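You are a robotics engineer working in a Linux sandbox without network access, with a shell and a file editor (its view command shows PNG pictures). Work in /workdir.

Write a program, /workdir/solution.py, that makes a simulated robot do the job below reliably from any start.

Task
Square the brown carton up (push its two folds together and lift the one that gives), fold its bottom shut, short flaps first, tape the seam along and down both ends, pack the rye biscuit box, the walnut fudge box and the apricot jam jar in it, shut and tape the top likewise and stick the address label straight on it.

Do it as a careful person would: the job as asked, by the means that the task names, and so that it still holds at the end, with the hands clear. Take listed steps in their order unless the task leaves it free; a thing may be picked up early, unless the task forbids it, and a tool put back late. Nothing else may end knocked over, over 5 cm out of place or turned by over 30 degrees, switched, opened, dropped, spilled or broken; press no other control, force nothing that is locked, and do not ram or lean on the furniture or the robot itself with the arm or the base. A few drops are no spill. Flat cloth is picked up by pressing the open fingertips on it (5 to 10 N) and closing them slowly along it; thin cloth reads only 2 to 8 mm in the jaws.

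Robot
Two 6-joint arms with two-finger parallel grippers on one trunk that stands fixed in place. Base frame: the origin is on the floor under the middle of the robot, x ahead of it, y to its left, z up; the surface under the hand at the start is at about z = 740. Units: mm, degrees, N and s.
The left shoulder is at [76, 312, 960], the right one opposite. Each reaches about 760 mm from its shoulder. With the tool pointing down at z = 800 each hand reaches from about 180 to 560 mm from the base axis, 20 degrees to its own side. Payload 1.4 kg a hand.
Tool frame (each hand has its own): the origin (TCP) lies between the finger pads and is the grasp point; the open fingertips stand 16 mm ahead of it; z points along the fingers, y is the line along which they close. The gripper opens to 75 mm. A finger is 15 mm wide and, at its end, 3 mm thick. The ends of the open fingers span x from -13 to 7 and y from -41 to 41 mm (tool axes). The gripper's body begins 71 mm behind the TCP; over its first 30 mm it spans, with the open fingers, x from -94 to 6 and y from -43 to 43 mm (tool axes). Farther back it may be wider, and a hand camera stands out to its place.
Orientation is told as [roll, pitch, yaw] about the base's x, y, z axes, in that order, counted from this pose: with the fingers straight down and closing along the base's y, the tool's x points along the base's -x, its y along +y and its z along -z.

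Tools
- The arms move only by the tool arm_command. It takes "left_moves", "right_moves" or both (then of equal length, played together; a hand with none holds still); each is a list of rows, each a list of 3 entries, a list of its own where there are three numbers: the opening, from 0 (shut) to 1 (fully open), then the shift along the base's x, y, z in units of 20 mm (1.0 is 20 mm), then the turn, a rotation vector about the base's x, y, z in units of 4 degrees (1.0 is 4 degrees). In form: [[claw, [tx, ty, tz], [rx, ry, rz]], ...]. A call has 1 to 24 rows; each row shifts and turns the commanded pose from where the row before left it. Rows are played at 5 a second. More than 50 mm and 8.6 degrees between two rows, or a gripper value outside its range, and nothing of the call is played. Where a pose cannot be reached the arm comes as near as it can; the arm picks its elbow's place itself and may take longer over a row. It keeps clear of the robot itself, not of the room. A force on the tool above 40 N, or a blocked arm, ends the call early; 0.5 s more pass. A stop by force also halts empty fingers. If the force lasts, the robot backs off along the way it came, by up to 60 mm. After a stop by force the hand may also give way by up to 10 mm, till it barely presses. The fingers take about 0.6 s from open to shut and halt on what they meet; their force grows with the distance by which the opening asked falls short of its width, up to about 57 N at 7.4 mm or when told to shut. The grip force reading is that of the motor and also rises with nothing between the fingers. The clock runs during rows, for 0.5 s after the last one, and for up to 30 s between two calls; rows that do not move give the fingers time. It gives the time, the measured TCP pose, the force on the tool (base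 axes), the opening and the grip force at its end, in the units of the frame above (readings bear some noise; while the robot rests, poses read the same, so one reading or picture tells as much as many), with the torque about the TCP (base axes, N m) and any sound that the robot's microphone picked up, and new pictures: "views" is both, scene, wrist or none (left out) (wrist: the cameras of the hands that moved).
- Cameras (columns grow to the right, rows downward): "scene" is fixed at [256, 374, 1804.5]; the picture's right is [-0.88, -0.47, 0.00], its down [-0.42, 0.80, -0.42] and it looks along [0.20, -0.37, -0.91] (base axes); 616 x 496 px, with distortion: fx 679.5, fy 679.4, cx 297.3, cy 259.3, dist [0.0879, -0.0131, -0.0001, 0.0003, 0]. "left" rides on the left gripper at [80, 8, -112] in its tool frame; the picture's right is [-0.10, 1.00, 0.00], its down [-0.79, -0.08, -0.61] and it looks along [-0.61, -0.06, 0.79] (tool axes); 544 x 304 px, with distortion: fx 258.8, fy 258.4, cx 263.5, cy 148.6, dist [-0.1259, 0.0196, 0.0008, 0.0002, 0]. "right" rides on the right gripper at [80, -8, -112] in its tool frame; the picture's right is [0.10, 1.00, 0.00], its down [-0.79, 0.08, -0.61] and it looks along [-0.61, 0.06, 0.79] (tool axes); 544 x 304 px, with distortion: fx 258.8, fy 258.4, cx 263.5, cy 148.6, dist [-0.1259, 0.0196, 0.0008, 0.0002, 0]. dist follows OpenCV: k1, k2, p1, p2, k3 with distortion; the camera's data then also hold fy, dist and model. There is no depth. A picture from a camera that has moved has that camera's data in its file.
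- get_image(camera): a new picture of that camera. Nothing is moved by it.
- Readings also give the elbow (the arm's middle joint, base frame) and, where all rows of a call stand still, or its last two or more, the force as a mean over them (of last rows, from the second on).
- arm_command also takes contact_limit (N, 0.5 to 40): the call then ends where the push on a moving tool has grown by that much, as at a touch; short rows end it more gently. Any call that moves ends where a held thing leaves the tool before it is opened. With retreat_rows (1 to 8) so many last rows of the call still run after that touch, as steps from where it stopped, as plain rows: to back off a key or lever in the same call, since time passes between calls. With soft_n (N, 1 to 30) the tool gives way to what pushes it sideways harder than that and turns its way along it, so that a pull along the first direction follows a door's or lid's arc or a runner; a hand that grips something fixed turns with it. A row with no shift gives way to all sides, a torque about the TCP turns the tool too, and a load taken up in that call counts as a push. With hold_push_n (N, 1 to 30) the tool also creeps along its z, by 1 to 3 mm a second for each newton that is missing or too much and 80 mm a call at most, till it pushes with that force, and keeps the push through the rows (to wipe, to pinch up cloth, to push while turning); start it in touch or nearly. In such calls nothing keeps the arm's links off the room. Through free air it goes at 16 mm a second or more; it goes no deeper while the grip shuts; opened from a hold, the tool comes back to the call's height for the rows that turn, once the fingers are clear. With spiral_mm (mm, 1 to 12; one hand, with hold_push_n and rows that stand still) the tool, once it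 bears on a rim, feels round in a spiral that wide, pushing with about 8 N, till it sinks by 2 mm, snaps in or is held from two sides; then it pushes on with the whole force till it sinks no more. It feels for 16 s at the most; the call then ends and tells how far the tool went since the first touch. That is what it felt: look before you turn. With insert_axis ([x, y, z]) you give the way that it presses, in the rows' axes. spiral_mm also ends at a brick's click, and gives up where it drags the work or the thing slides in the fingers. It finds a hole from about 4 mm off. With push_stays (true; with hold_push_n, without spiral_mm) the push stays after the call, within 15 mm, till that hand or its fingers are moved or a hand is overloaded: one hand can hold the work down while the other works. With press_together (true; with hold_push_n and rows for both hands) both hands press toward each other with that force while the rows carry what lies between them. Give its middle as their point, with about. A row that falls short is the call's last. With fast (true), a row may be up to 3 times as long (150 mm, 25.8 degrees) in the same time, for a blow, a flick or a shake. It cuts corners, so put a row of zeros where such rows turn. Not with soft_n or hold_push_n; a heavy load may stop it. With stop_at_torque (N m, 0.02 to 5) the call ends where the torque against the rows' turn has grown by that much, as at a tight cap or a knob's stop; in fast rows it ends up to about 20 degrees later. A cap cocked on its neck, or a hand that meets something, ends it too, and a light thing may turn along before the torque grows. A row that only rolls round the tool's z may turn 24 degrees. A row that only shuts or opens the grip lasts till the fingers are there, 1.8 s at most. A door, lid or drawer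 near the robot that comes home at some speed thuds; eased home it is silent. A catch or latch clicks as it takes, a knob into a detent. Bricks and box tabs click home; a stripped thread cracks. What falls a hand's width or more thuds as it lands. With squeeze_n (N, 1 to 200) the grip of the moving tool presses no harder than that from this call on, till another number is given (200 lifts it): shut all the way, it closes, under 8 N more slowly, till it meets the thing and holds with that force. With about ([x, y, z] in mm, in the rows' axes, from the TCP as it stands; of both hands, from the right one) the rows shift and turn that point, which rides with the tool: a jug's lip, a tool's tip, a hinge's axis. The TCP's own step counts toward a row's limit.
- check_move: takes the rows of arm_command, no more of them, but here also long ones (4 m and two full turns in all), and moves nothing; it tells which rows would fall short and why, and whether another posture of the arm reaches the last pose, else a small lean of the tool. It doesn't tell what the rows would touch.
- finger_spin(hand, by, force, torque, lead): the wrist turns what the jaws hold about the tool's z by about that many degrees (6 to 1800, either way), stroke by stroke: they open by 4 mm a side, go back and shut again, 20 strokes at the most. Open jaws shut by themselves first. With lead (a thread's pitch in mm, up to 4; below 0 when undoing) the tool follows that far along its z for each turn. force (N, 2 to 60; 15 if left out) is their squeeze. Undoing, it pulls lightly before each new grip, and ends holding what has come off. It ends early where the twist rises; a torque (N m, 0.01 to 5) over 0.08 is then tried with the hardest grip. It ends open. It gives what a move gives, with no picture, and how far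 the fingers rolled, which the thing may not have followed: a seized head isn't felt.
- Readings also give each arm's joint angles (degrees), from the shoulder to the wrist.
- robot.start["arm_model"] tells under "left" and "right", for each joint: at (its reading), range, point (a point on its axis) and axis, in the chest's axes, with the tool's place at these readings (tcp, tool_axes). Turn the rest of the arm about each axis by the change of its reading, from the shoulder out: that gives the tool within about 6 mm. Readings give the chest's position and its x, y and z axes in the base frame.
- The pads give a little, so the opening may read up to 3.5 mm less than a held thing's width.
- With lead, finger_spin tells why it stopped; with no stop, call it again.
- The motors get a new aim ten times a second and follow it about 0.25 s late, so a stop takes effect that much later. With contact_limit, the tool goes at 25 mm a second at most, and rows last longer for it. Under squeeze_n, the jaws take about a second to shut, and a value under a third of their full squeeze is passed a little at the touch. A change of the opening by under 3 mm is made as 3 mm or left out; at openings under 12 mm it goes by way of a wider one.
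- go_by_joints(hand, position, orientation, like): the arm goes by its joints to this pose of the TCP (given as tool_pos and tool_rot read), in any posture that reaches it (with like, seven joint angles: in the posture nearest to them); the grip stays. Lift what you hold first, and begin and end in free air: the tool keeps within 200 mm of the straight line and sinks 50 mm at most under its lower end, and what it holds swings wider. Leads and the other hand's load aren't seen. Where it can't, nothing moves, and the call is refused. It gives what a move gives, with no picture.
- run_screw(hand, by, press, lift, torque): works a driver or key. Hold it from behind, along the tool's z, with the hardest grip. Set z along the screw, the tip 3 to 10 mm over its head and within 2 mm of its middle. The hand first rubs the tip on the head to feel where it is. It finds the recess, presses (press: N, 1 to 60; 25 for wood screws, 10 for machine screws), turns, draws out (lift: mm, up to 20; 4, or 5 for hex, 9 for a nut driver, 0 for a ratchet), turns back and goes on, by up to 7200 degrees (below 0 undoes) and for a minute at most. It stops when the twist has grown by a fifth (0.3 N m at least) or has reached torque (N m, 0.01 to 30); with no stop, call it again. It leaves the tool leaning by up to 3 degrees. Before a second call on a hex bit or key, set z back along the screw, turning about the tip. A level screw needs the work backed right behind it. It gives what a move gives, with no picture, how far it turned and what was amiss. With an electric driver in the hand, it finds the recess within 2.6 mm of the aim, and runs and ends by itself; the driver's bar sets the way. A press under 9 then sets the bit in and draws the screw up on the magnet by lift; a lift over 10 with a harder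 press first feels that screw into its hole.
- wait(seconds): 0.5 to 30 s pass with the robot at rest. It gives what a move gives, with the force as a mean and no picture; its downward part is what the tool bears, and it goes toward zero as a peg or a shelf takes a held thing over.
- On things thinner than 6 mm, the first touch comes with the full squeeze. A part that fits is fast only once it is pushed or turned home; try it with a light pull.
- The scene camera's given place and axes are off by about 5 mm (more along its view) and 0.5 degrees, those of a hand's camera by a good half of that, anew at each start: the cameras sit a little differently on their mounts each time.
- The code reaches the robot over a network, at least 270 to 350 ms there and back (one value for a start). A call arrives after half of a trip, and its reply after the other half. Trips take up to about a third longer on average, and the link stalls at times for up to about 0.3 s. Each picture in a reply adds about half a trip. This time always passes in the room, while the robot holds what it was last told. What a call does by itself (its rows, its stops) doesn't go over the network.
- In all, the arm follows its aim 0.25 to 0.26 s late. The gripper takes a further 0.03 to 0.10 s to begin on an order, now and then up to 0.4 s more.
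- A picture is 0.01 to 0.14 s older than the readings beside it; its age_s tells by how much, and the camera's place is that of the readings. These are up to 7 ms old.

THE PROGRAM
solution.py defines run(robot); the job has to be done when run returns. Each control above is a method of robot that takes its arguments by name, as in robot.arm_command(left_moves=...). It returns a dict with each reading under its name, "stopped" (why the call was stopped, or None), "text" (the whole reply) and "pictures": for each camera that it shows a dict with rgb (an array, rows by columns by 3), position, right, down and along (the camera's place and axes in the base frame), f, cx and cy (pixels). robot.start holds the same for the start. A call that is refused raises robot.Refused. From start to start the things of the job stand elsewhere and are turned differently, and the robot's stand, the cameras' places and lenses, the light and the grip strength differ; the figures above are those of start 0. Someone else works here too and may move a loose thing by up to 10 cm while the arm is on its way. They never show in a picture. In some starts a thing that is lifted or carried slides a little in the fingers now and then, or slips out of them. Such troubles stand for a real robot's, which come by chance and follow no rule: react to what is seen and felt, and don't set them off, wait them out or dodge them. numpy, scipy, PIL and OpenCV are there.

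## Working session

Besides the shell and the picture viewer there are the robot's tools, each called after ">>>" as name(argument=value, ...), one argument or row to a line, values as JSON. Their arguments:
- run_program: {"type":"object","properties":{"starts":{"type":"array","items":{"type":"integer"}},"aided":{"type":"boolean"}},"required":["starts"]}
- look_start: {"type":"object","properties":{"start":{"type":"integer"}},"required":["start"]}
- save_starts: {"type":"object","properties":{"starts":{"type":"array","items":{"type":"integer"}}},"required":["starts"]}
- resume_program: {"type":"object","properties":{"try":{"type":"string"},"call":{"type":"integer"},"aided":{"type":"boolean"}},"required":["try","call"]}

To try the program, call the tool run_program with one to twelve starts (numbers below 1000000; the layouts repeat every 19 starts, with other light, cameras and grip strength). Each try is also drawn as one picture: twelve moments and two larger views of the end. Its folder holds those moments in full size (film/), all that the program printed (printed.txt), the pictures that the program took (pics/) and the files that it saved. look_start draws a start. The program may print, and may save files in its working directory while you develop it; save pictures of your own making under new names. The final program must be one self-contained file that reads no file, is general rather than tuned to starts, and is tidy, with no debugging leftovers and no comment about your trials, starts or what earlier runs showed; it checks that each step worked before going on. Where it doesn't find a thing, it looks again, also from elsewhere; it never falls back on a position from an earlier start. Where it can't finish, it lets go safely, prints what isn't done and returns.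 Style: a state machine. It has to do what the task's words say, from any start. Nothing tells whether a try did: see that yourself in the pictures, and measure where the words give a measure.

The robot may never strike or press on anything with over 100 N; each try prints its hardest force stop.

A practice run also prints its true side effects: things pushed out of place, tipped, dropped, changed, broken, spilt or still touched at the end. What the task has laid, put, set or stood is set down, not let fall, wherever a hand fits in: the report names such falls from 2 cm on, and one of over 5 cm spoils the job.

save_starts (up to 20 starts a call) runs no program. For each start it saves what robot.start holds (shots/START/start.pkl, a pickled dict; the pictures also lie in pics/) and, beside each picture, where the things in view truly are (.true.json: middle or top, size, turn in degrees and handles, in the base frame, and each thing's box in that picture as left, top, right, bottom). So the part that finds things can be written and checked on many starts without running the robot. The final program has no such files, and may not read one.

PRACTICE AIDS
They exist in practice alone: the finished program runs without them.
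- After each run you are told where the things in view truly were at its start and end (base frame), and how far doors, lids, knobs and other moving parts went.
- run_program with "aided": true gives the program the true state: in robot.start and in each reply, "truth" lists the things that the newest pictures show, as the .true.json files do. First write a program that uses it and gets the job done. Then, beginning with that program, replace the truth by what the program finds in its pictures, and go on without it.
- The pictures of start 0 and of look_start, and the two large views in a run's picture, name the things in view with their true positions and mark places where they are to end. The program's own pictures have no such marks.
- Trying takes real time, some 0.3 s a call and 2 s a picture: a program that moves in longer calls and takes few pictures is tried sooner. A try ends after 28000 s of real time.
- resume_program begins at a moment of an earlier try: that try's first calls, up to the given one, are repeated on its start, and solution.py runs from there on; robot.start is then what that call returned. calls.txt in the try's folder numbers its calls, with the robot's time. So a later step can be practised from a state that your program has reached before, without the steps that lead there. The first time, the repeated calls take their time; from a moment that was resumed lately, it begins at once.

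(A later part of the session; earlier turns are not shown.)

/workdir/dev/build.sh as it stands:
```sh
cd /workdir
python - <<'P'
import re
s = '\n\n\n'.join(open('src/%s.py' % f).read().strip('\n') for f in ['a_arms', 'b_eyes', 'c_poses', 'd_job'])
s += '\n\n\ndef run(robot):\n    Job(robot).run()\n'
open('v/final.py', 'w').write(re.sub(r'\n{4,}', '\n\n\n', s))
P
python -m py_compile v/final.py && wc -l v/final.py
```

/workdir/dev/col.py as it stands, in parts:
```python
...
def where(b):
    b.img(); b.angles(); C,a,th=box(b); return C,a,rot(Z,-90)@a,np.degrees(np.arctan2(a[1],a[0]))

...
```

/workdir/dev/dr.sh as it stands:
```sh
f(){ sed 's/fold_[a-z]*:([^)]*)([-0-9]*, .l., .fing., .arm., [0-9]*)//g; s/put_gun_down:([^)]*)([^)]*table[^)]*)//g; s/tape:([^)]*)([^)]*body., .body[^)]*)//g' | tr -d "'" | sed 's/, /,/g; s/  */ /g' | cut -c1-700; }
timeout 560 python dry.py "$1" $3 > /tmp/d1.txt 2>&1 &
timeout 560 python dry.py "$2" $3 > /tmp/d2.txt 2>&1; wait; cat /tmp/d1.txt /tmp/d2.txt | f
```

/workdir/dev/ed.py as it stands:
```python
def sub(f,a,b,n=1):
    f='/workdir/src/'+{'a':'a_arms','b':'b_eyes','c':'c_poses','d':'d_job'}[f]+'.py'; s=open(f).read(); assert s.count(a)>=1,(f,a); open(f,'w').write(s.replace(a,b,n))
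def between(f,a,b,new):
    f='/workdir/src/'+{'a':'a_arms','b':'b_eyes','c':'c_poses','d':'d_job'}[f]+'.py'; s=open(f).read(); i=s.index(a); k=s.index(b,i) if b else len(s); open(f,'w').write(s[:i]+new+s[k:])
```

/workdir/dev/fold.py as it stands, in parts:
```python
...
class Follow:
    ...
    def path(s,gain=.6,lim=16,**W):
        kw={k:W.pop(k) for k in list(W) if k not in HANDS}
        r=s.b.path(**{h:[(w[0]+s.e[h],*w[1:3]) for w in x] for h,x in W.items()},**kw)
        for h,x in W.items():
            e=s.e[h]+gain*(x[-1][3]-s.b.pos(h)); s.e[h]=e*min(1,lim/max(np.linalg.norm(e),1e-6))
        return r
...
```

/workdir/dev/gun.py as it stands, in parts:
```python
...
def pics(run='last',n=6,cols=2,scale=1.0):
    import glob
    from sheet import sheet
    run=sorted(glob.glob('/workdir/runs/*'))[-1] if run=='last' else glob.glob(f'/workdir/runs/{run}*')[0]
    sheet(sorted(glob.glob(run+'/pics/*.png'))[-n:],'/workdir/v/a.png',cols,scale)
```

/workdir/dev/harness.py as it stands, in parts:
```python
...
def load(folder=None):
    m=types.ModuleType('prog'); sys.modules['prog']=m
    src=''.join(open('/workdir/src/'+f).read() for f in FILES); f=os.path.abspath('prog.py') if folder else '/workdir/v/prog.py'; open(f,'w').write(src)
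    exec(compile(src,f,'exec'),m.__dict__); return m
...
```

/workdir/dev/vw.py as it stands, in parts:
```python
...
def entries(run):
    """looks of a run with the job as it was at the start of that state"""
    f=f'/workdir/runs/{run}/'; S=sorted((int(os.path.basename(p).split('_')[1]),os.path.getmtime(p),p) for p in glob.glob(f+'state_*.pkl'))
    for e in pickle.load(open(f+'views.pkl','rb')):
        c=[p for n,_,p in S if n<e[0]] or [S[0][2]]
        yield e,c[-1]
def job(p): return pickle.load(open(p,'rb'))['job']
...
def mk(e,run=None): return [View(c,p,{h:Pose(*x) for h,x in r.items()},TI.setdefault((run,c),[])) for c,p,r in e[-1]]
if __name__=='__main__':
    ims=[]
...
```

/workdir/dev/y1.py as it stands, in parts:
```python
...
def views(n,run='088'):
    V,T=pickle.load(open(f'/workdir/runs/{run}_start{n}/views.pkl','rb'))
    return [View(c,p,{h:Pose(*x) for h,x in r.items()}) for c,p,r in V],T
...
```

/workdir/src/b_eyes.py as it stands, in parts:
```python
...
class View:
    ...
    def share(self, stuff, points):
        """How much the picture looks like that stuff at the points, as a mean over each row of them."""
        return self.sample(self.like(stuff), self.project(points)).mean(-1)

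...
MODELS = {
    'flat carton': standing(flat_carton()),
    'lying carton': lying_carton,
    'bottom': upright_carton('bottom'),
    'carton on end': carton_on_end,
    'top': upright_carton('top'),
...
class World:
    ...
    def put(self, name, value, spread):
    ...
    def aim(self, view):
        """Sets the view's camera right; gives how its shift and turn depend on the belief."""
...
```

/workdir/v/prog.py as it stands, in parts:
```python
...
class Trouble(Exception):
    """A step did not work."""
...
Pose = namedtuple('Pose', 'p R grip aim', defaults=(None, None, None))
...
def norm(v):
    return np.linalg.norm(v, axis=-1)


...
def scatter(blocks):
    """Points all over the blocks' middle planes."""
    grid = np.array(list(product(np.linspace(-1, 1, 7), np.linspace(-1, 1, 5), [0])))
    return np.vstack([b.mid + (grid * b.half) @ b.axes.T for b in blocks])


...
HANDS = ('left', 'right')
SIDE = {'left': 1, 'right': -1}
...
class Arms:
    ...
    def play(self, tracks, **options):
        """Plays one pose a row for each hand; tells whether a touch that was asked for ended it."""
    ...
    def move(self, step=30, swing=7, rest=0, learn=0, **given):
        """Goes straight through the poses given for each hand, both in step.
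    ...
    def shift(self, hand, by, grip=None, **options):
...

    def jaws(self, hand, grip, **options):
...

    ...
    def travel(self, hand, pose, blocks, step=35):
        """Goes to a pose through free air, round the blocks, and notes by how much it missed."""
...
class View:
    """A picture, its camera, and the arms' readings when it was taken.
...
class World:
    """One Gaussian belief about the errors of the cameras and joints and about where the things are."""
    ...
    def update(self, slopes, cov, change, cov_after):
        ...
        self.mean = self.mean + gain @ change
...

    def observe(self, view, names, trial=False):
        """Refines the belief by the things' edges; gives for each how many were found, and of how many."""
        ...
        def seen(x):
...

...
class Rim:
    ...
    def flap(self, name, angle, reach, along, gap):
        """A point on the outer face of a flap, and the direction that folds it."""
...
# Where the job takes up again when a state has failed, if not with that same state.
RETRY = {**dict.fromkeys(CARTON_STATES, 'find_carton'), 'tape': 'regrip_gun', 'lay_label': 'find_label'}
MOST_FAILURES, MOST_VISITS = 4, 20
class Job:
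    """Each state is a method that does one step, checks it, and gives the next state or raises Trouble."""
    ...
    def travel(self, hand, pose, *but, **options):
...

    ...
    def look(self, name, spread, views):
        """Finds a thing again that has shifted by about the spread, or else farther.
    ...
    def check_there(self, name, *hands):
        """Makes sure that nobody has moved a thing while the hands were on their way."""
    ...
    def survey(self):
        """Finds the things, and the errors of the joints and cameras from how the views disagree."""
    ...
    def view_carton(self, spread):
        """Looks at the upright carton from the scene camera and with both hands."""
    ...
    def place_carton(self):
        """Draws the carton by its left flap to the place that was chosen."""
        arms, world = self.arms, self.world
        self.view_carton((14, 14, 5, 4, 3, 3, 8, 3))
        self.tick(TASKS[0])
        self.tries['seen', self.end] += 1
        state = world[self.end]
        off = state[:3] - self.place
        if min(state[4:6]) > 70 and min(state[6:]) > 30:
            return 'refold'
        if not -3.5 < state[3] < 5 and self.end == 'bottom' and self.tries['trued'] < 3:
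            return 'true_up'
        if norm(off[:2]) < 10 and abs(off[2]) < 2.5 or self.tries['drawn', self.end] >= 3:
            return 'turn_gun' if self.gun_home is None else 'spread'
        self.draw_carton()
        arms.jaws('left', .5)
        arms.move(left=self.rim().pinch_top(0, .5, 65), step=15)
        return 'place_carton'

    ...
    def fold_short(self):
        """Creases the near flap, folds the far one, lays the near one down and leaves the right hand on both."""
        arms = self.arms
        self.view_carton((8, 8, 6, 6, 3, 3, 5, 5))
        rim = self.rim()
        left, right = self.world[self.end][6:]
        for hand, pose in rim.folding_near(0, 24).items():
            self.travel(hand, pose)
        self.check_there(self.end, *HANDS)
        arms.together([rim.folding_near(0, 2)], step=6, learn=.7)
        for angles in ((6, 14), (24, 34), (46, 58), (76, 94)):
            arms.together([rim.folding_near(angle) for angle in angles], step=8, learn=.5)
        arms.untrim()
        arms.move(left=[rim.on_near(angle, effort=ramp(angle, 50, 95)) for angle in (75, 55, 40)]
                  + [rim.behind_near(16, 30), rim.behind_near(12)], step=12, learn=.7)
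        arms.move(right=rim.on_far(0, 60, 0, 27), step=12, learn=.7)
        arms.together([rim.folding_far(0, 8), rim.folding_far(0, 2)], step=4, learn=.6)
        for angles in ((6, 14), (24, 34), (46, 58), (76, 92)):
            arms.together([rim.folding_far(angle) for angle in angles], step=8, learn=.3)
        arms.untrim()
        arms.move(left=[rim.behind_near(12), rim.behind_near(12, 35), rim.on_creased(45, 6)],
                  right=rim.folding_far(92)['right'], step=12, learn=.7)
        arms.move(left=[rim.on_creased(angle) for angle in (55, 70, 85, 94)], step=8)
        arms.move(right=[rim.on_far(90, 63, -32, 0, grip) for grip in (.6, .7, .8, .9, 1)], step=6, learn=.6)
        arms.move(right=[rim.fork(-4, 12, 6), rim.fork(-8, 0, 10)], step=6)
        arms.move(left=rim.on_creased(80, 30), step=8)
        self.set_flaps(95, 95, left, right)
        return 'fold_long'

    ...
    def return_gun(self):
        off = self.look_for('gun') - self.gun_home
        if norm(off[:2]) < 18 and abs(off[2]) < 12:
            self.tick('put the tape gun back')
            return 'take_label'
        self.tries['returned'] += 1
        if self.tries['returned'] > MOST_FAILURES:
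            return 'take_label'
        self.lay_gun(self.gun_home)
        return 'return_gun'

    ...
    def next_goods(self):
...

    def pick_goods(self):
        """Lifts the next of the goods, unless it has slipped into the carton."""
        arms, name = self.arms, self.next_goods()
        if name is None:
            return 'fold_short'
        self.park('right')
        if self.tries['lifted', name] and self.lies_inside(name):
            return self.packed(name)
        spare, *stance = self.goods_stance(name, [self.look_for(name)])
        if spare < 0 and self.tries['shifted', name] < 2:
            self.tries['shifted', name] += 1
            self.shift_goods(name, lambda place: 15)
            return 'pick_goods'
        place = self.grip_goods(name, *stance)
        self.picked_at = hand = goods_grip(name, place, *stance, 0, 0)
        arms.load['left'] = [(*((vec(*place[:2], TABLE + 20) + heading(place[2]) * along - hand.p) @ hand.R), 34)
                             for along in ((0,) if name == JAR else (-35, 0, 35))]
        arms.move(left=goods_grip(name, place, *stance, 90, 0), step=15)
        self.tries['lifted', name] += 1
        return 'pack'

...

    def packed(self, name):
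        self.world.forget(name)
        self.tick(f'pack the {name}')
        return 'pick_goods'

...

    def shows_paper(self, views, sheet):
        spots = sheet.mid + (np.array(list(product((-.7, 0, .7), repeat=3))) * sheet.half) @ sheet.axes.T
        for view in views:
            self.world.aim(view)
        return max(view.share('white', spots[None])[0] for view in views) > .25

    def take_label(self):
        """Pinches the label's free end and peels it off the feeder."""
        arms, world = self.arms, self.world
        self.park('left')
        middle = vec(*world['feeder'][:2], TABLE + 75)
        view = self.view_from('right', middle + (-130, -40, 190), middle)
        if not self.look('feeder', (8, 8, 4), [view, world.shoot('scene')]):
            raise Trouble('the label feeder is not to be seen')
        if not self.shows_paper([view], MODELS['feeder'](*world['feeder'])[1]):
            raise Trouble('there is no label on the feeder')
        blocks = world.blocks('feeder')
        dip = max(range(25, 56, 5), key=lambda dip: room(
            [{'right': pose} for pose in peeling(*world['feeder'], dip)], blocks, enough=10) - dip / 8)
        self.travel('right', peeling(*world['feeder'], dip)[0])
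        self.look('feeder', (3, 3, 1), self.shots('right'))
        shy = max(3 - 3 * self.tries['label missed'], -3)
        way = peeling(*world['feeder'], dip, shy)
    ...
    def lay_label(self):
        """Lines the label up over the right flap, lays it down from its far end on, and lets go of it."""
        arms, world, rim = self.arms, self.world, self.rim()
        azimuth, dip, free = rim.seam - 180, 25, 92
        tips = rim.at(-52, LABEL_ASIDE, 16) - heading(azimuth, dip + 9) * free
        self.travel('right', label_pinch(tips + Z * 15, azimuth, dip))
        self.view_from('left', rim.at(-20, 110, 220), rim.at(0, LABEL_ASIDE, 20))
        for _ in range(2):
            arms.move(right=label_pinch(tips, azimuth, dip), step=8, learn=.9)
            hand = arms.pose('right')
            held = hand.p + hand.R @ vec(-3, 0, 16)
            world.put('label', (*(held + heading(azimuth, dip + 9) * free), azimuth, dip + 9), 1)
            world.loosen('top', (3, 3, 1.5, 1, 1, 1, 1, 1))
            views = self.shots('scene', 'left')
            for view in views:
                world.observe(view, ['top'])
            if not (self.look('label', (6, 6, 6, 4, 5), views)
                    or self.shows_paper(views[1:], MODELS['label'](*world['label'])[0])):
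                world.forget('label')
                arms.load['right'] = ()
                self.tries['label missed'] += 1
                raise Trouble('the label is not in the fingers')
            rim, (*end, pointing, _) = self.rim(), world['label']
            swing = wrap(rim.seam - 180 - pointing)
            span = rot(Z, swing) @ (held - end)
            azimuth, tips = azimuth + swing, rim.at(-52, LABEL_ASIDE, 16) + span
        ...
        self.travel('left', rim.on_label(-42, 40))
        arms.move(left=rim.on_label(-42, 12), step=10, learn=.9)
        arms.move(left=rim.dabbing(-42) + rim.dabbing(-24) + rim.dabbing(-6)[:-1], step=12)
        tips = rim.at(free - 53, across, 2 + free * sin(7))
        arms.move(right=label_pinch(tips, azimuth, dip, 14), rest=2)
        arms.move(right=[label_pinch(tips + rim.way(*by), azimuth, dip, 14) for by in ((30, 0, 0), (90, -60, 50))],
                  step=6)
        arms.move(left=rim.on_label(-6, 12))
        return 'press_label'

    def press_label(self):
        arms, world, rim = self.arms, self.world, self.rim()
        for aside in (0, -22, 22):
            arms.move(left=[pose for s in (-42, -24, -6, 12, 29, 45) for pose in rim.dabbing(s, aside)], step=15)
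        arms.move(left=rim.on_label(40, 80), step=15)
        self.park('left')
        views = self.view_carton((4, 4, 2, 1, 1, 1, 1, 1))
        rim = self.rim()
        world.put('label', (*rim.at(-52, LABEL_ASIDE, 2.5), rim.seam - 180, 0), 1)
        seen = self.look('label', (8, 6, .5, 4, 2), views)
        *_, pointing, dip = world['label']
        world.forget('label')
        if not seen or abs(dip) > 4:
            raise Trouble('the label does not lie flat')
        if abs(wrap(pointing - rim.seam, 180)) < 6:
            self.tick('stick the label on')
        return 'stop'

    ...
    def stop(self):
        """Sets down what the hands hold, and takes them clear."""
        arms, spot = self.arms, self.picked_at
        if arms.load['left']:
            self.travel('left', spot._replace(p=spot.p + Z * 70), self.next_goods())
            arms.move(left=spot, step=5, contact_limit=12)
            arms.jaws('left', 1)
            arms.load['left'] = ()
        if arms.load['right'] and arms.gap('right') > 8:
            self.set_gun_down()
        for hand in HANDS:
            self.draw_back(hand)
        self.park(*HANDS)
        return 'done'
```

```bash
cd /workdir/dev; cat > e.py <<'E'
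from ed import *
between('d','''    def shows_paper(self, views, sheet):''','''    def take_label(self):''','''    def shows_paper(self, view, spots):
        self.world.aim(view)
        return view.share('white', np.array([spots]))[0] > .2

    def label_over_flap(self, view):
        """Whether something white lies or hangs in front of the brown of the right flap."""
        return self.shows_paper(view, [self.rim().at(s, o, 2) for s in range(-55, 16, 10) for o in range(-68, -27, 8)])

''')
sub('d','''        if not self.shows_paper([view], MODELS['feeder'](*world['feeder'])[1]):''','''        if not self.shows_paper(view, scatter(MODELS['feeder'](*world['feeder'])[1:2])):''')
sub('d','''            if not (self.look('label', (6, 6, 6, 4, 5), views)
                    or self.shows_paper(views[1:], MODELS['label'](*world['label'])[0])):''','''            if not (self.look('label', (6, 6, 6, 4, 5), views) or self.label_over_flap(views[1])):''')
sub('d','''rim.at(0, LABEL_ASIDE, 20))
''','''rim.at(0, LABEL_ASIDE, 20))
        self.check_there('top', 'left')
''')
sub('d','''        if not seen or abs(dip) > 4:
''','''        if not seen and not any(map(self.label_over_flap, views)):
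            self.tries['label laid'] = 0
            raise Trouble('the label is not on the carton')
        if not seen or abs(dip) > 4:
''')
sub('d',''''tape': 'regrip_gun', 'lay_label': 'find_label'}''',''''tape': 'regrip_gun', 'pack': 'put_goods_back',
         'lay_label': 'find_label', 'press_label': 'find_label'}''')
sub('d','''        arms, name = self.arms, self.next_goods()
        if not arms.load['left']:
            return 'pick_goods'
        way =''','''        arms, name = self.arms, self.next_goods()
        way =''')
sub('d','''    def packed(self, name):''','''    def set_goods_down(self):
        arms, spot = self.arms, self.picked_at
        self.travel('left', spot._replace(p=spot.p + Z * 70), self.next_goods())
        arms.move(left=spot._replace(p=spot.p + Z * 30), step=10, learn=.8)
        arms.move(left=spot, step=5, contact_limit=14)
        arms.jaws('left', 1)
        arms.load['left'] = ()
        arms.shift('left', Z * 80, step=15)

    def put_goods_back(self):
        """Frees the left hand, so that the carton can be found and drawn back to its place."""
        if not self.arms.load['left']:
            return 'pick_goods'
        self.set_goods_down()
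        return 'find_carton'

    def packed(self, name):''')
sub('d','''        arms, spot = self.arms, self.picked_at
        if arms.load['left']:
            self.travel('left', spot._replace(p=spot.p + Z * 70), self.next_goods())
            arms.move(left=spot, step=5, contact_limit=12)
            arms.jaws('left', 1)
            arms.load['left'] = ()
        if arms.load['right'] and arms.gap('right') > 8:''','''        if self.arms.load['left']:
            self.set_goods_down()
        if self.arms.load['right'] and self.arms.gap('right') > 8:''')
sub('d','''>= 3:
            return 'turn_gun' if''','''>= 3:
            self.tries['drawn', self.end] = 0
            return 'turn_gun' if''')
sub('d','''        self.view_carton((8, 8, 6, 6, 3, 3, 5, 5))
        rim = self.rim()
''','''        self.view_carton((8, 8, 6, 6, 3, 3, 5, 5))
        rim = self.rim()
        if norm(rim.middle[:2] - self.place[:2]) > 45 and self.tries['begun', 'fold_short'] < 6:
            return 'place_carton'
''')
E
python e.py; grep -n "^def feeder\|'feeder':" -A3 ../src/b_eyes.py | head -20; cat > t1.py <<'E'
from vw import *
import sys
for run in sorted(os.path.basename(f) for f in glob.glob('/workdir/runs/14[14]_*')):
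    o=''
    for e,p in entries(run):
        if e[1] not in('label','feeder'): continue
        J=job(p); W=J.world
        if J.state not in('take_label','lay_label','press_label'): continue
        vs=mk(e,run)
        for v in vs: W.aim(v)
        if e[1]=='feeder':
            W.put('feeder',e[4],1); o+=' F'+I([100*vs[0].share('white',scatter(MODELS['feeder'](*e[4])[1:2])[None])[0]])
        else: o+=' '+J.state[0]+I([100*v.share('white',np.array([[J.rim().at(s, o, 2) for s in range(-55, 16, 10) for o in range(-68, -27, 8)]]))[0] for v in vs])
    print(run[-3:],o)
E
timeout 300 python t1.py
```

```text
304:    'feeder': standing([block((0, 4, 37), (119, 109, 74), 'dark'), block(LABEL, (70, 105, .4), 'white')]),
305-    'label': lambda x, y, z, azimuth, dip: [block(vec(x, y, z) - heading(azimuth, dip) * 52.5, (70, .4, 105), 'white',
306-                                                  frame(heading(azimuth, dip), x=heading(azimuth - 90)))],
307-    'gun': standing(moved(GUN, Z * 29, np.eye(3))),
--
315:    'feeder': (.38, range(-140, -39, 10), [('dark', 65, (0, 4), (120, 110), .5), ('white', 75, (0, -20), (64, 80), 1)]),
316-    'gun': (.38, range(-60, 91, 6), [('roll', 45, (38, 8), (96, 96), .5), ('red', 56, (38, 8), (52, 52), .5),
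317-                                     ('red', 35, (-83, -17), (139, 24), .5)]),
318-    RYE: (.36, range(-180, 0, 10), [('blue', 30, (30, 0), (58, 60), .3), ('blue', 30, (-30, 0), (58, 60), .3),
100  F(78) F(79) l(73,57) l(77,60) p(100,100,100)
101  F(69) F(96) l(34,100) l(28,100) p(53,88,100)
102  F(80) F(82) l(75,46) l(77,63) p(100,93,100)
103  F(79) F(81) l(73,57) l(81,60) p(100,100,100)
104  F(76) F(98) l(84,87) l(82,87) p(98,99,99)
105  F(66) F(96) l(77,64) l(88,66) p(98,96,97)
106  F(73) F(77) l(74,47) l(81,45) p(99,99,100)
107  F(74) F(82) l(79,75) l(82,77) p(88,88,100)
110  F(79) F(87) l(76,100) l(74,100) p(99,91,100)
113  F(80) F(83) l(80,62) l(87,58) p(100,100,100)
114 
t99  F(64) F(86) l(76,19) l(77,24) p(100,100,99)
122  F(82) F(87) l(67,61) l(76,74) p(99,100,100)
125  F(69) F(77) l(68,11) l(68,11) p(100,100,99)
126  F(78) F(98) l(86,100) l(91,100) p(93,88,100)
127  F(82) F(85) l(65,100) l(74,100) p(88,82,100)
128  F(70) F(76) l(59,100) l(72,100) p(76,88,87)
129  F(82) F(73) l(0,0) l(0,0) p(0,0,0) p(0,0,0) p(0,0,0)
130  F(75) F(78) l(74,27) l(74,30) p(99,100,100)
131  F(79) F(88) l(83,69) l(84,77) p(99,97,100)
132  F(75) F(88) l(66,76) l(71,75) p(88,89,100)
133 
141  F(71) F(83) l(80,54) l(85,50) p(100,100,100)
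147  F(57) F(79) l(65,46) l(73,57) p(88,100,100)
```

```bash
cd /workdir/dev; python - <<'E'
from ed import *
sub('d','''or self.label_over_flap(views[1])):''','''or any(map(self.label_over_flap, views))):''')
E
cat ../runs/144_start129/pics/*_right.json | head -c 600; ls ../runs/144_start129/pics | grep png | head -16 | tr '\n' ' '
cat > refit.py <<'E'
from vw import *
import sys,copy
def calib(run,hand):
    E=[]; seen=set()
    for e,p in entries(run):
        n,name,spread,before,after,t,packs=e
        if name in('share','label') or t is None or np.isnan(t[:3]).any() or n in seen: continue
        seen.add(n)
        if name in GOODS: t=np.r_[t[:2],after[2]]
        for v in mk(e,run):
            if v.camera==hand and v.play[0]<1: E.append((n,name,np.where(np.isnan(t),after,t),np.isnan(t),v)); last=p
    W0=job(last).world; W=copy.deepcopy(W0); W.things=[]
    for it in range(2):
        W.put(hand,W[hand],(1,.2,.25,1,1.6,2)); W.put(hand+' camera',W[hand+' camera'],(.5,.5,1,.1,.1,.1))
        for n,name,st,nan,v in (E[::-1] if it==0 else E)[::2]:
            W.things=[]; W.put(name,st,np.where(nan,3,.6)); v.play=(1,.6); W.observe(v,[name])
    return W0[hand],W[hand]
out={}
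for run in sys.argv[2:]:
    o=run[-3:]
    for h in HANDS:
        a,b=calib(run,h); out[run,h]=(a,b); d=a-b; o+=f' | {h[0]} {np.round([d[0],d[1:4].sum(),d[4],d[5]],1)}'
    print(o,flush=True)
pickle.dump(out,open(sys.argv[1],'wb'))
E
R=($(cd ../runs; ls -d 144_* 141_*)); (timeout 500 python refit.py rf0.pkl ${R[@]:0:12} > /tmp/r0 2>&1 &  timeout 500 python refit.py rf1.pkl ${R[@]:12} > /tmp/r1 2>&1; wait); cat /tmp/r0 /tmp/r1
```

```text
{"position": [187.4, -64.6, 1101.7], "right": [-0.1031, 0.9947, -0.0005], "down": [0.7833, 0.0816, 0.6161], "along": [0.6129, 0.0632, -0.7876], "f": 258.8, "cx": 263.5, "cy": 148.6, "fy": 258.4, "dist": [-0.1259, 0.0196, 0.0008, 0.0002, 0], "model": "radial", "age_s": 0.035}{"position": [440.6, -277.4, 1055.4], "right": [-0.9148, 0.3028, -0.2675], "down": [0.2482, 0.9436, 0.2191], "along": [0.3187, 0.1339, -0.9383], "f": 258.8, "cx": 263.5, "cy": 148.6, "fy": 258.4, "dist": [-0.1259, 0.0196, 0.0008, 0.0002, 0], "model": "radial", "age_s": 0.013}{"position": [397.0, -364.0, 1038.7], "right": [0000_left.png 000_right.png 000_scene.png 004_scene.png 007_left.png 011_left.png 015_left.png 018_left.png 022_left.png 026_left.png 031_right.png 035_right.png 039_right.png 042_right.png 046_right.png 050_right.png 100 | l [-1.4  1.2  0.1 -0.7] | r [ 1.3 -0.3  0.  -0.5]
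101 | l [-0.6 -0.5 -0.1  0.3] | r [ 0.5 -0.9  0.2  0.7]
102 | l [0.3 0.4 0.2 0.1] | r [ 0.4  0.3 -0.2 -0.8]
103 | l [-0.1 -0.1  0.1  0.8] | r [ 0.1 -0.4 -0.   0.3]
104 | l [ 1.2 -0.9 -0.6  0.9] | r [-1.7  0.9 -0.4 -0.6]
105 | l [-0.8 -1.2 -0.4  1.3] | r [ 0.2 -1.5 -0.1  1.6]
106 | l [ 1.3 -0.2  0.   0.7] | r [-0.6  1.  -0.  -0.6]
107 | l [0.1 0.8 0.5 0.3] | r [ 0.4  0.6 -0.3 -0.8]
110 | l [-0.9  0.1  0.   0.1] | r [ 1.2 -0.5  0.1  0.4]
113 | l [-0.1 -0.5 -0.2  0.2] | r [-0.2 -0.1 -0.4 -0.3]
114 | l [-0.4 -1.2 -0.1 -0. ] | r [-1.  -1.2 -0.8 -1.4]
t99 | l [ 1.  -1.9 -1.   1.7] | r [-1.5 -0.2 -0.2  0.2]
122 | l [-0.1 -0.  -0.2  0.5] | r [-0.2  0.1  0.1 -0.1]
125 | l [ 1.4  0.1 -0.2  0.5] | r [-0.7  1.5 -0.2 -0.3]
126 | l [ 0.2  0.7  0.4 -0.1] | r [ 0.2  1.  -0.3 -0.6]
127 | l [-0.5  0.6  0.3 -0. ] | r [ 1.1  0.2 -0.2  0.1]
128 | l [-0.2 -0.8 -0.2  0.6] | r [-1.6  0.1 -0.7 -1.4]
129 | l [-0.3  0.5  0.4  0.4] | r [ 0.1  0.8 -1.7  0.1]
130 | l [-0.3 -0.2 -0.   0. ] | r [ 0.5 -0.2 -0.  -0.3]
131 | l [0.1 0.3 0.1 0. ] | r [ 0.6  0.6 -0.1 -0.2]
132 | l [-0.7 -0.3  0.  -0. ] | r [ 0.1  0.3 -0.3 -0. ]
133 | l [-0.4 -1.1 -0.2  1.2] | r [ 0.3 -1.8 -0.   1.8]
141 | l [ 0.  -0.3 -0.2  0.8] | r [-0.1  0.   0.2 -0.1]
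147 | l [-0.2 -0.8 -0.1  0.5] | r [-1.9  0.3 -0.4 -0.9]
```

```bash
cd /workdir/dev; cat > surv.py <<'E'
from vw import *
import sys,json,types
from PIL import Image
import prog as P
RF={**pickle.load(open('rf0.pkl','rb')),**pickle.load(open('rf1.pkl','rb'))}
def pic(f):
    d=json.load(open(f[:-4]+'.json')); d['rgb']=np.array(Image.open(f).convert('RGB')); return d
def hand_of(h,d):
    s=SIDE[h]; M=np.column_stack([[-.1031*s,.9947,0],[-.7833,-.0816*s,-.6161],[-.6129,-.0632*s,.7876]]); return M
def replay(run,verbose=False):
    f=f'/workdir/runs/{run}/'; J0=job(sorted(glob.glob(f+'state_*.pkl'),key=lambda p:int(os.path.basename(p).split('_')[1]))[0])
    files=[p for p in sorted(glob.glob(f+'pics/*.png')) if not os.path.basename(p).startswith('000')]
    # mount from a saved view
    mounts={}
    for e,p in entries(run):
        for c,pk,r in e[-1]:
            if c in HANDS and c not in mounts:
                R=np.column_stack([pk[k] for k in('right','down','along')]); hp,hR=r[c][:2]; mounts[c]=(hR.T@(pk['position']-hp),hR.T@R)
        if len(mounts)==2: break
    J=Job.__new__(Job); J.__dict__.update(J0.__dict__); J.arms=J0.arms; J.arms.offsets={h:np.zeros(6) for h in HANDS}; J.world=W=World(J.arms); J.leaflet=None
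    it=iter(files)
    def shoot(camera):
        p=next(it); assert camera in p,(camera,p); d=pic(p); rd={h:Pose(J.parks[h].p-Z*3,J.parks[h].R,1.) for h in HANDS}
        if camera in HANDS:
            R=np.column_stack([d[k] for k in('right','down','along')])@mounts[camera][1].T; R=Rotation.from_matrix(R).as_matrix(); rd[camera]=Pose(d['position']-R@mounts[camera][0],R,1.)
        return View(camera,d,rd,W.tints[camera],0)
    W.shoot=shoot; J.park=lambda *h:None; J.view_from=lambda hand,*a:shoot(hand)
    if verbose:
        ob=W.observe
        def observe(v,names,trial=False):
            o=ob(v,names,trial)
            if not trial: print(v.camera[0],{k[:4]:x for k,x in o.items() if x[1]},np.round(W[v.camera],1),np.round(W.spread(v.camera),1)[3:])
            return o
        W.observe=observe
    t=time.process_time(); J.survey(); o=run[-3:]; D=[]
    for h in HANDS:
        d=W[h]-RF[run,h][1]; D.append([d[0],d[1:4].sum(),d[4],d[5]]); o+=f' | {h[0]} {np.round(D[-1],1)}'
    print(o,f'{time.process_time()-t:.0f}s',flush=True); return D
if __name__=='__main__':
    v=sys.argv[1]=='v'
    D=[replay(r,v) for r in sys.argv[2:]]; print('rms',np.round(np.sqrt((np.array(D)**2).mean((0,1))),2).tolist())
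E
timeout 200 python surv.py v 144_start129
```

```text
s {'flat': (125, 203)} [ 0.2  0.6  4.2 -0.1 -0.   0. ] [0.4 0.4 0.5]
s {'feed': (95, 105)} [ 0.1  0.4  4.  -0.1 -0.1  0. ] [0.4 0.4 0.5]
s {'rye ': (20, 45)} [ 0.1  0.4  4.1 -0.1 -0.1  0. ] [0.4 0.4 0.5]
s {'waln': (21, 34)} [ 0.1  0.4  3.9 -0.1 -0.1  0. ] [0.3 0.3 0.5]
s {'apri': (12, 21)} [ 0.1  0.4  3.8 -0.1 -0.1 -0. ] [0.3 0.3 0.5]
l {'flat': (21, 82), 'rye ': (24, 61), 'waln': (32, 38), 'apri': (30, 36)} [ 0.1  0.6 -0.8  1.1 -0.6 -2.7] [0.6 0.8 1. ]
l {'flat': (54, 140), 'rye ': (32, 58), 'waln': (13, 17)} [ 0.6  0.7 -0.5  1.8 -0.3 -1.9] [0.5 0.3 0.8]
l {'flat': (46, 95), 'rye ': (27, 35), 'waln': (60, 66)} [ 0.5  0.6 -0.4  2.  -0.3 -1.8] [0.4 0.3 0.7]
l {'flat': (46, 72), 'rye ': (54, 54), 'waln': (24, 34)} [ 0.4  0.4 -0.1  2.1 -0.4 -1.8] [0.4 0.2 0.6]
l {'flat': (89, 192), 'rye ': (9, 33), 'waln': (9, 9)} [ 0.3  0.4 -0.2  2.  -0.5 -2. ] [0.4 0.2 0.5]
l {'flat': (28, 86), 'rye ': (12, 23), 'waln': (4, 17), 'apri': (11, 13)} [ 0.3  0.4 -0.1  2.  -0.5 -2.1] [0.3 0.2 0.5]
r {'flat': (16, 85), 'feed': (80, 106)} [ 0.3  0.3 -1.1  0.9 -0.1  0.9] [0.7 0.9 1.1]
r {'flat': (0, 65), 'feed': (10, 117)} [-0.4  0.3 -1.2  0.7 -1.2 -0.3] [0.6 0.4 0.8]
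r {'flat': (6, 15), 'feed': (92, 142)} [ 0.3 -0.1 -1.7  1.1 -0.8  1.2] [0.5 0.3 0.7]
r {'flat': (17, 33), 'feed': (70, 141)} [ 0.5 -0.2 -1.5  0.8 -0.7  1.5] [0.5 0.3 0.6]
r {'gun': (64, 100)} [ 0.6 -0.2 -1.5  0.8 -0.7  1.5] [0.5 0.3 0.6]
r {'flat': (7, 106), 'feed': (5, 131), 'gun': (6, 12)} [ 0.8 -0.2 -1.5  1.1 -0.5  2.1] [0.4 0.2 0.6]
r {'flat': (39, 133), 'feed': (94, 128), 'gun': (3, 28)} [ 0.8 -0.2 -1.5  0.9 -0.5  2.1] [0.4 0.2 0.5]
129 | l [-0.  -0.1  0.5  0.5] | r [ 0.1  0.4 -2.1 -0.5] 8s
rms [0.06, 0.3, 1.49, 0.46]
```

```bash
cd /workdir/dev && bash build.sh && awk 'length>120' ../v/final.py | wc -l && wc -l ../v/final.py && timeout 500 bash dr.sh "range(0,19,2)" "range(1,19,2)" 2>&1 | tail -30
```

```text
2625 v/final.py
0
2625 ../v/final.py
0 0 [454. 40. 150.] 3422 r(474,175,-97)0 w(352,171,-72)0 pick_goods:(1,l,6,1828)(41,l,fing,table,1819) w(412,261,-72)0 stop:(1,l,4,3373)(42,l,upper,body,3369) (0,0,0) r(474,265,-97) w(412,261,-72)
2 0 [435. 15. 148.5] 3301 stop:(1,l,4,3251)(42,l,upper,body,3246) (0,0,0)
4 0 [435. 48. 153.] 3498 w(269,373,120)6 r(388,397,87)0 a(472,416,-69)0 tape:(13,r,6,1140)(-1,l,upper,arm,1322) turn_over:(8,l,4,1489)(1,r,cam,feeder,1618) stop:(1,l,4,3451)(42,l,upper,body,3445) (-34,51,-9) r(358,517,62) w(269,433,120) a(532,416,-69)
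6 0 [435. 40. 150.] 3368 r(452,360,74)0 stand_up:(1,r,4,356)(24,r,fing,body,322) stop:(1,l,4,3320)(42,l,upper,body,3315) (0,0,0) r(452,450,74)
8 0 [410. 22. 150.] 3521 r(366,346,100)0 a(466,367,-105)0 tape:(16,l,4,1344)(-11,r,wrist,body,1286) w(228,386,-2)30 w(258,386,-27)0 fold_short:(16,l,3,2301)(-17,l,cam,body,2297) stop:(1,l,4,3476)(42,l,upper,body,3469) (38,50,-9) r(366,466,100) w(258,386,-27) a(496,397,-105)
10 0 [435. 15. 148.5] 3219 stop:(1,l,4,3171)(42,l,upper,body,3166) (0,0,0)
12 0 [448. 32. 150.] 3346 r(523,358,-103)0 (-45,8,-28) r(523,448,-78)
14 0 [416. -10. 144.] 3636 w(223,294,-80)6 r(333,250,-179)6 a(456,313,-113)0 make_room:(8,l,4,170)(-5,l,fing,body,70) (49,89,-17) r(393,430,-179) w(253,384,-80) a(516,403,-113)
16 0 [435. 15. 148.5] 3333 make_room:(16,r,4,29)(1,r,fing,feeder,83) stop:(1,l,4,3285)(42,l,upper,body,3280) (-4,-31,11)
18 0 [429. 55. 150.] 3336 overbend:(15,l,4,193)(-1,r,fing,feeder,124) tape:(9,r,6,946)(0,r,wrist,body,1126) stop:(1,l,4,3287)(42,l,upper,body,3283) (0,0,0)
1 0 [410. 5. 144.] 3511 r(361,370,61)0 a(464,309,-80)0 tape:(16,l,4,1338)(-1,r,wrist,body,1280) w(221,379,-113)12 pick_goods:(15,l,4,1900)(2,l,fing,body,1928) w(251,379,-113)0 stop:(1,l,4,3464)(42,l,upper,body,3460) (22,95,24) r(331,400,61) w(251,379,-113) a(524,369,-80)
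3 0 [435. 15. 148.5] 3224 stop:(1,l,4,3174)(42,l,upper,body,3169) (0,0,0)
5 0 [410. 5. 144.] 3497 r(416,293,-73)0 a(513,317,-59)0 tape:(14,r,6,1120)(1,r,wrist,body,1300) stop:(1,l,4,3450)(42,l,upper,body,3446) (30,37,10) r(386,383,-73) a(513,347,-59)
7 0 [435. 15. 148.5] 3360 w(305,212,-80)0 r(400,240,-90)0 stop:(1,l,4,3312)(42,l,upper,body,3307) (0,0,0) r(400,300,-90) w(275,242,-105)
9 0 [435. 32. 150.] 3410 r(463,439,-89)0 stop:(1,l,4,3363)(42,l,upper,body,3358) (-30,21,-15) r(463,499,-89)
11 0 [435. 15. 148.5] 3222 stop:(1,l,4,3174)(42,l,upper,body,3169) (0,0,0)
13 0 [435. 22. 150.] 3286 stop:(1,l,4,3240)(42,l,upper,body,3234) (0,0,0)
15 0 [435. 15. 148.5] 3239 stop:(1,l,4,3189)(42,l,upper,body,3184) (0,0,0)
17 0 [435. 40. 150.] 3384 stand_up:(1,r,4,348)(15,r,fing,body,311) stop:(1,l,4,3331)(42,l,upper,body,3326) (-2,-10,7)
```

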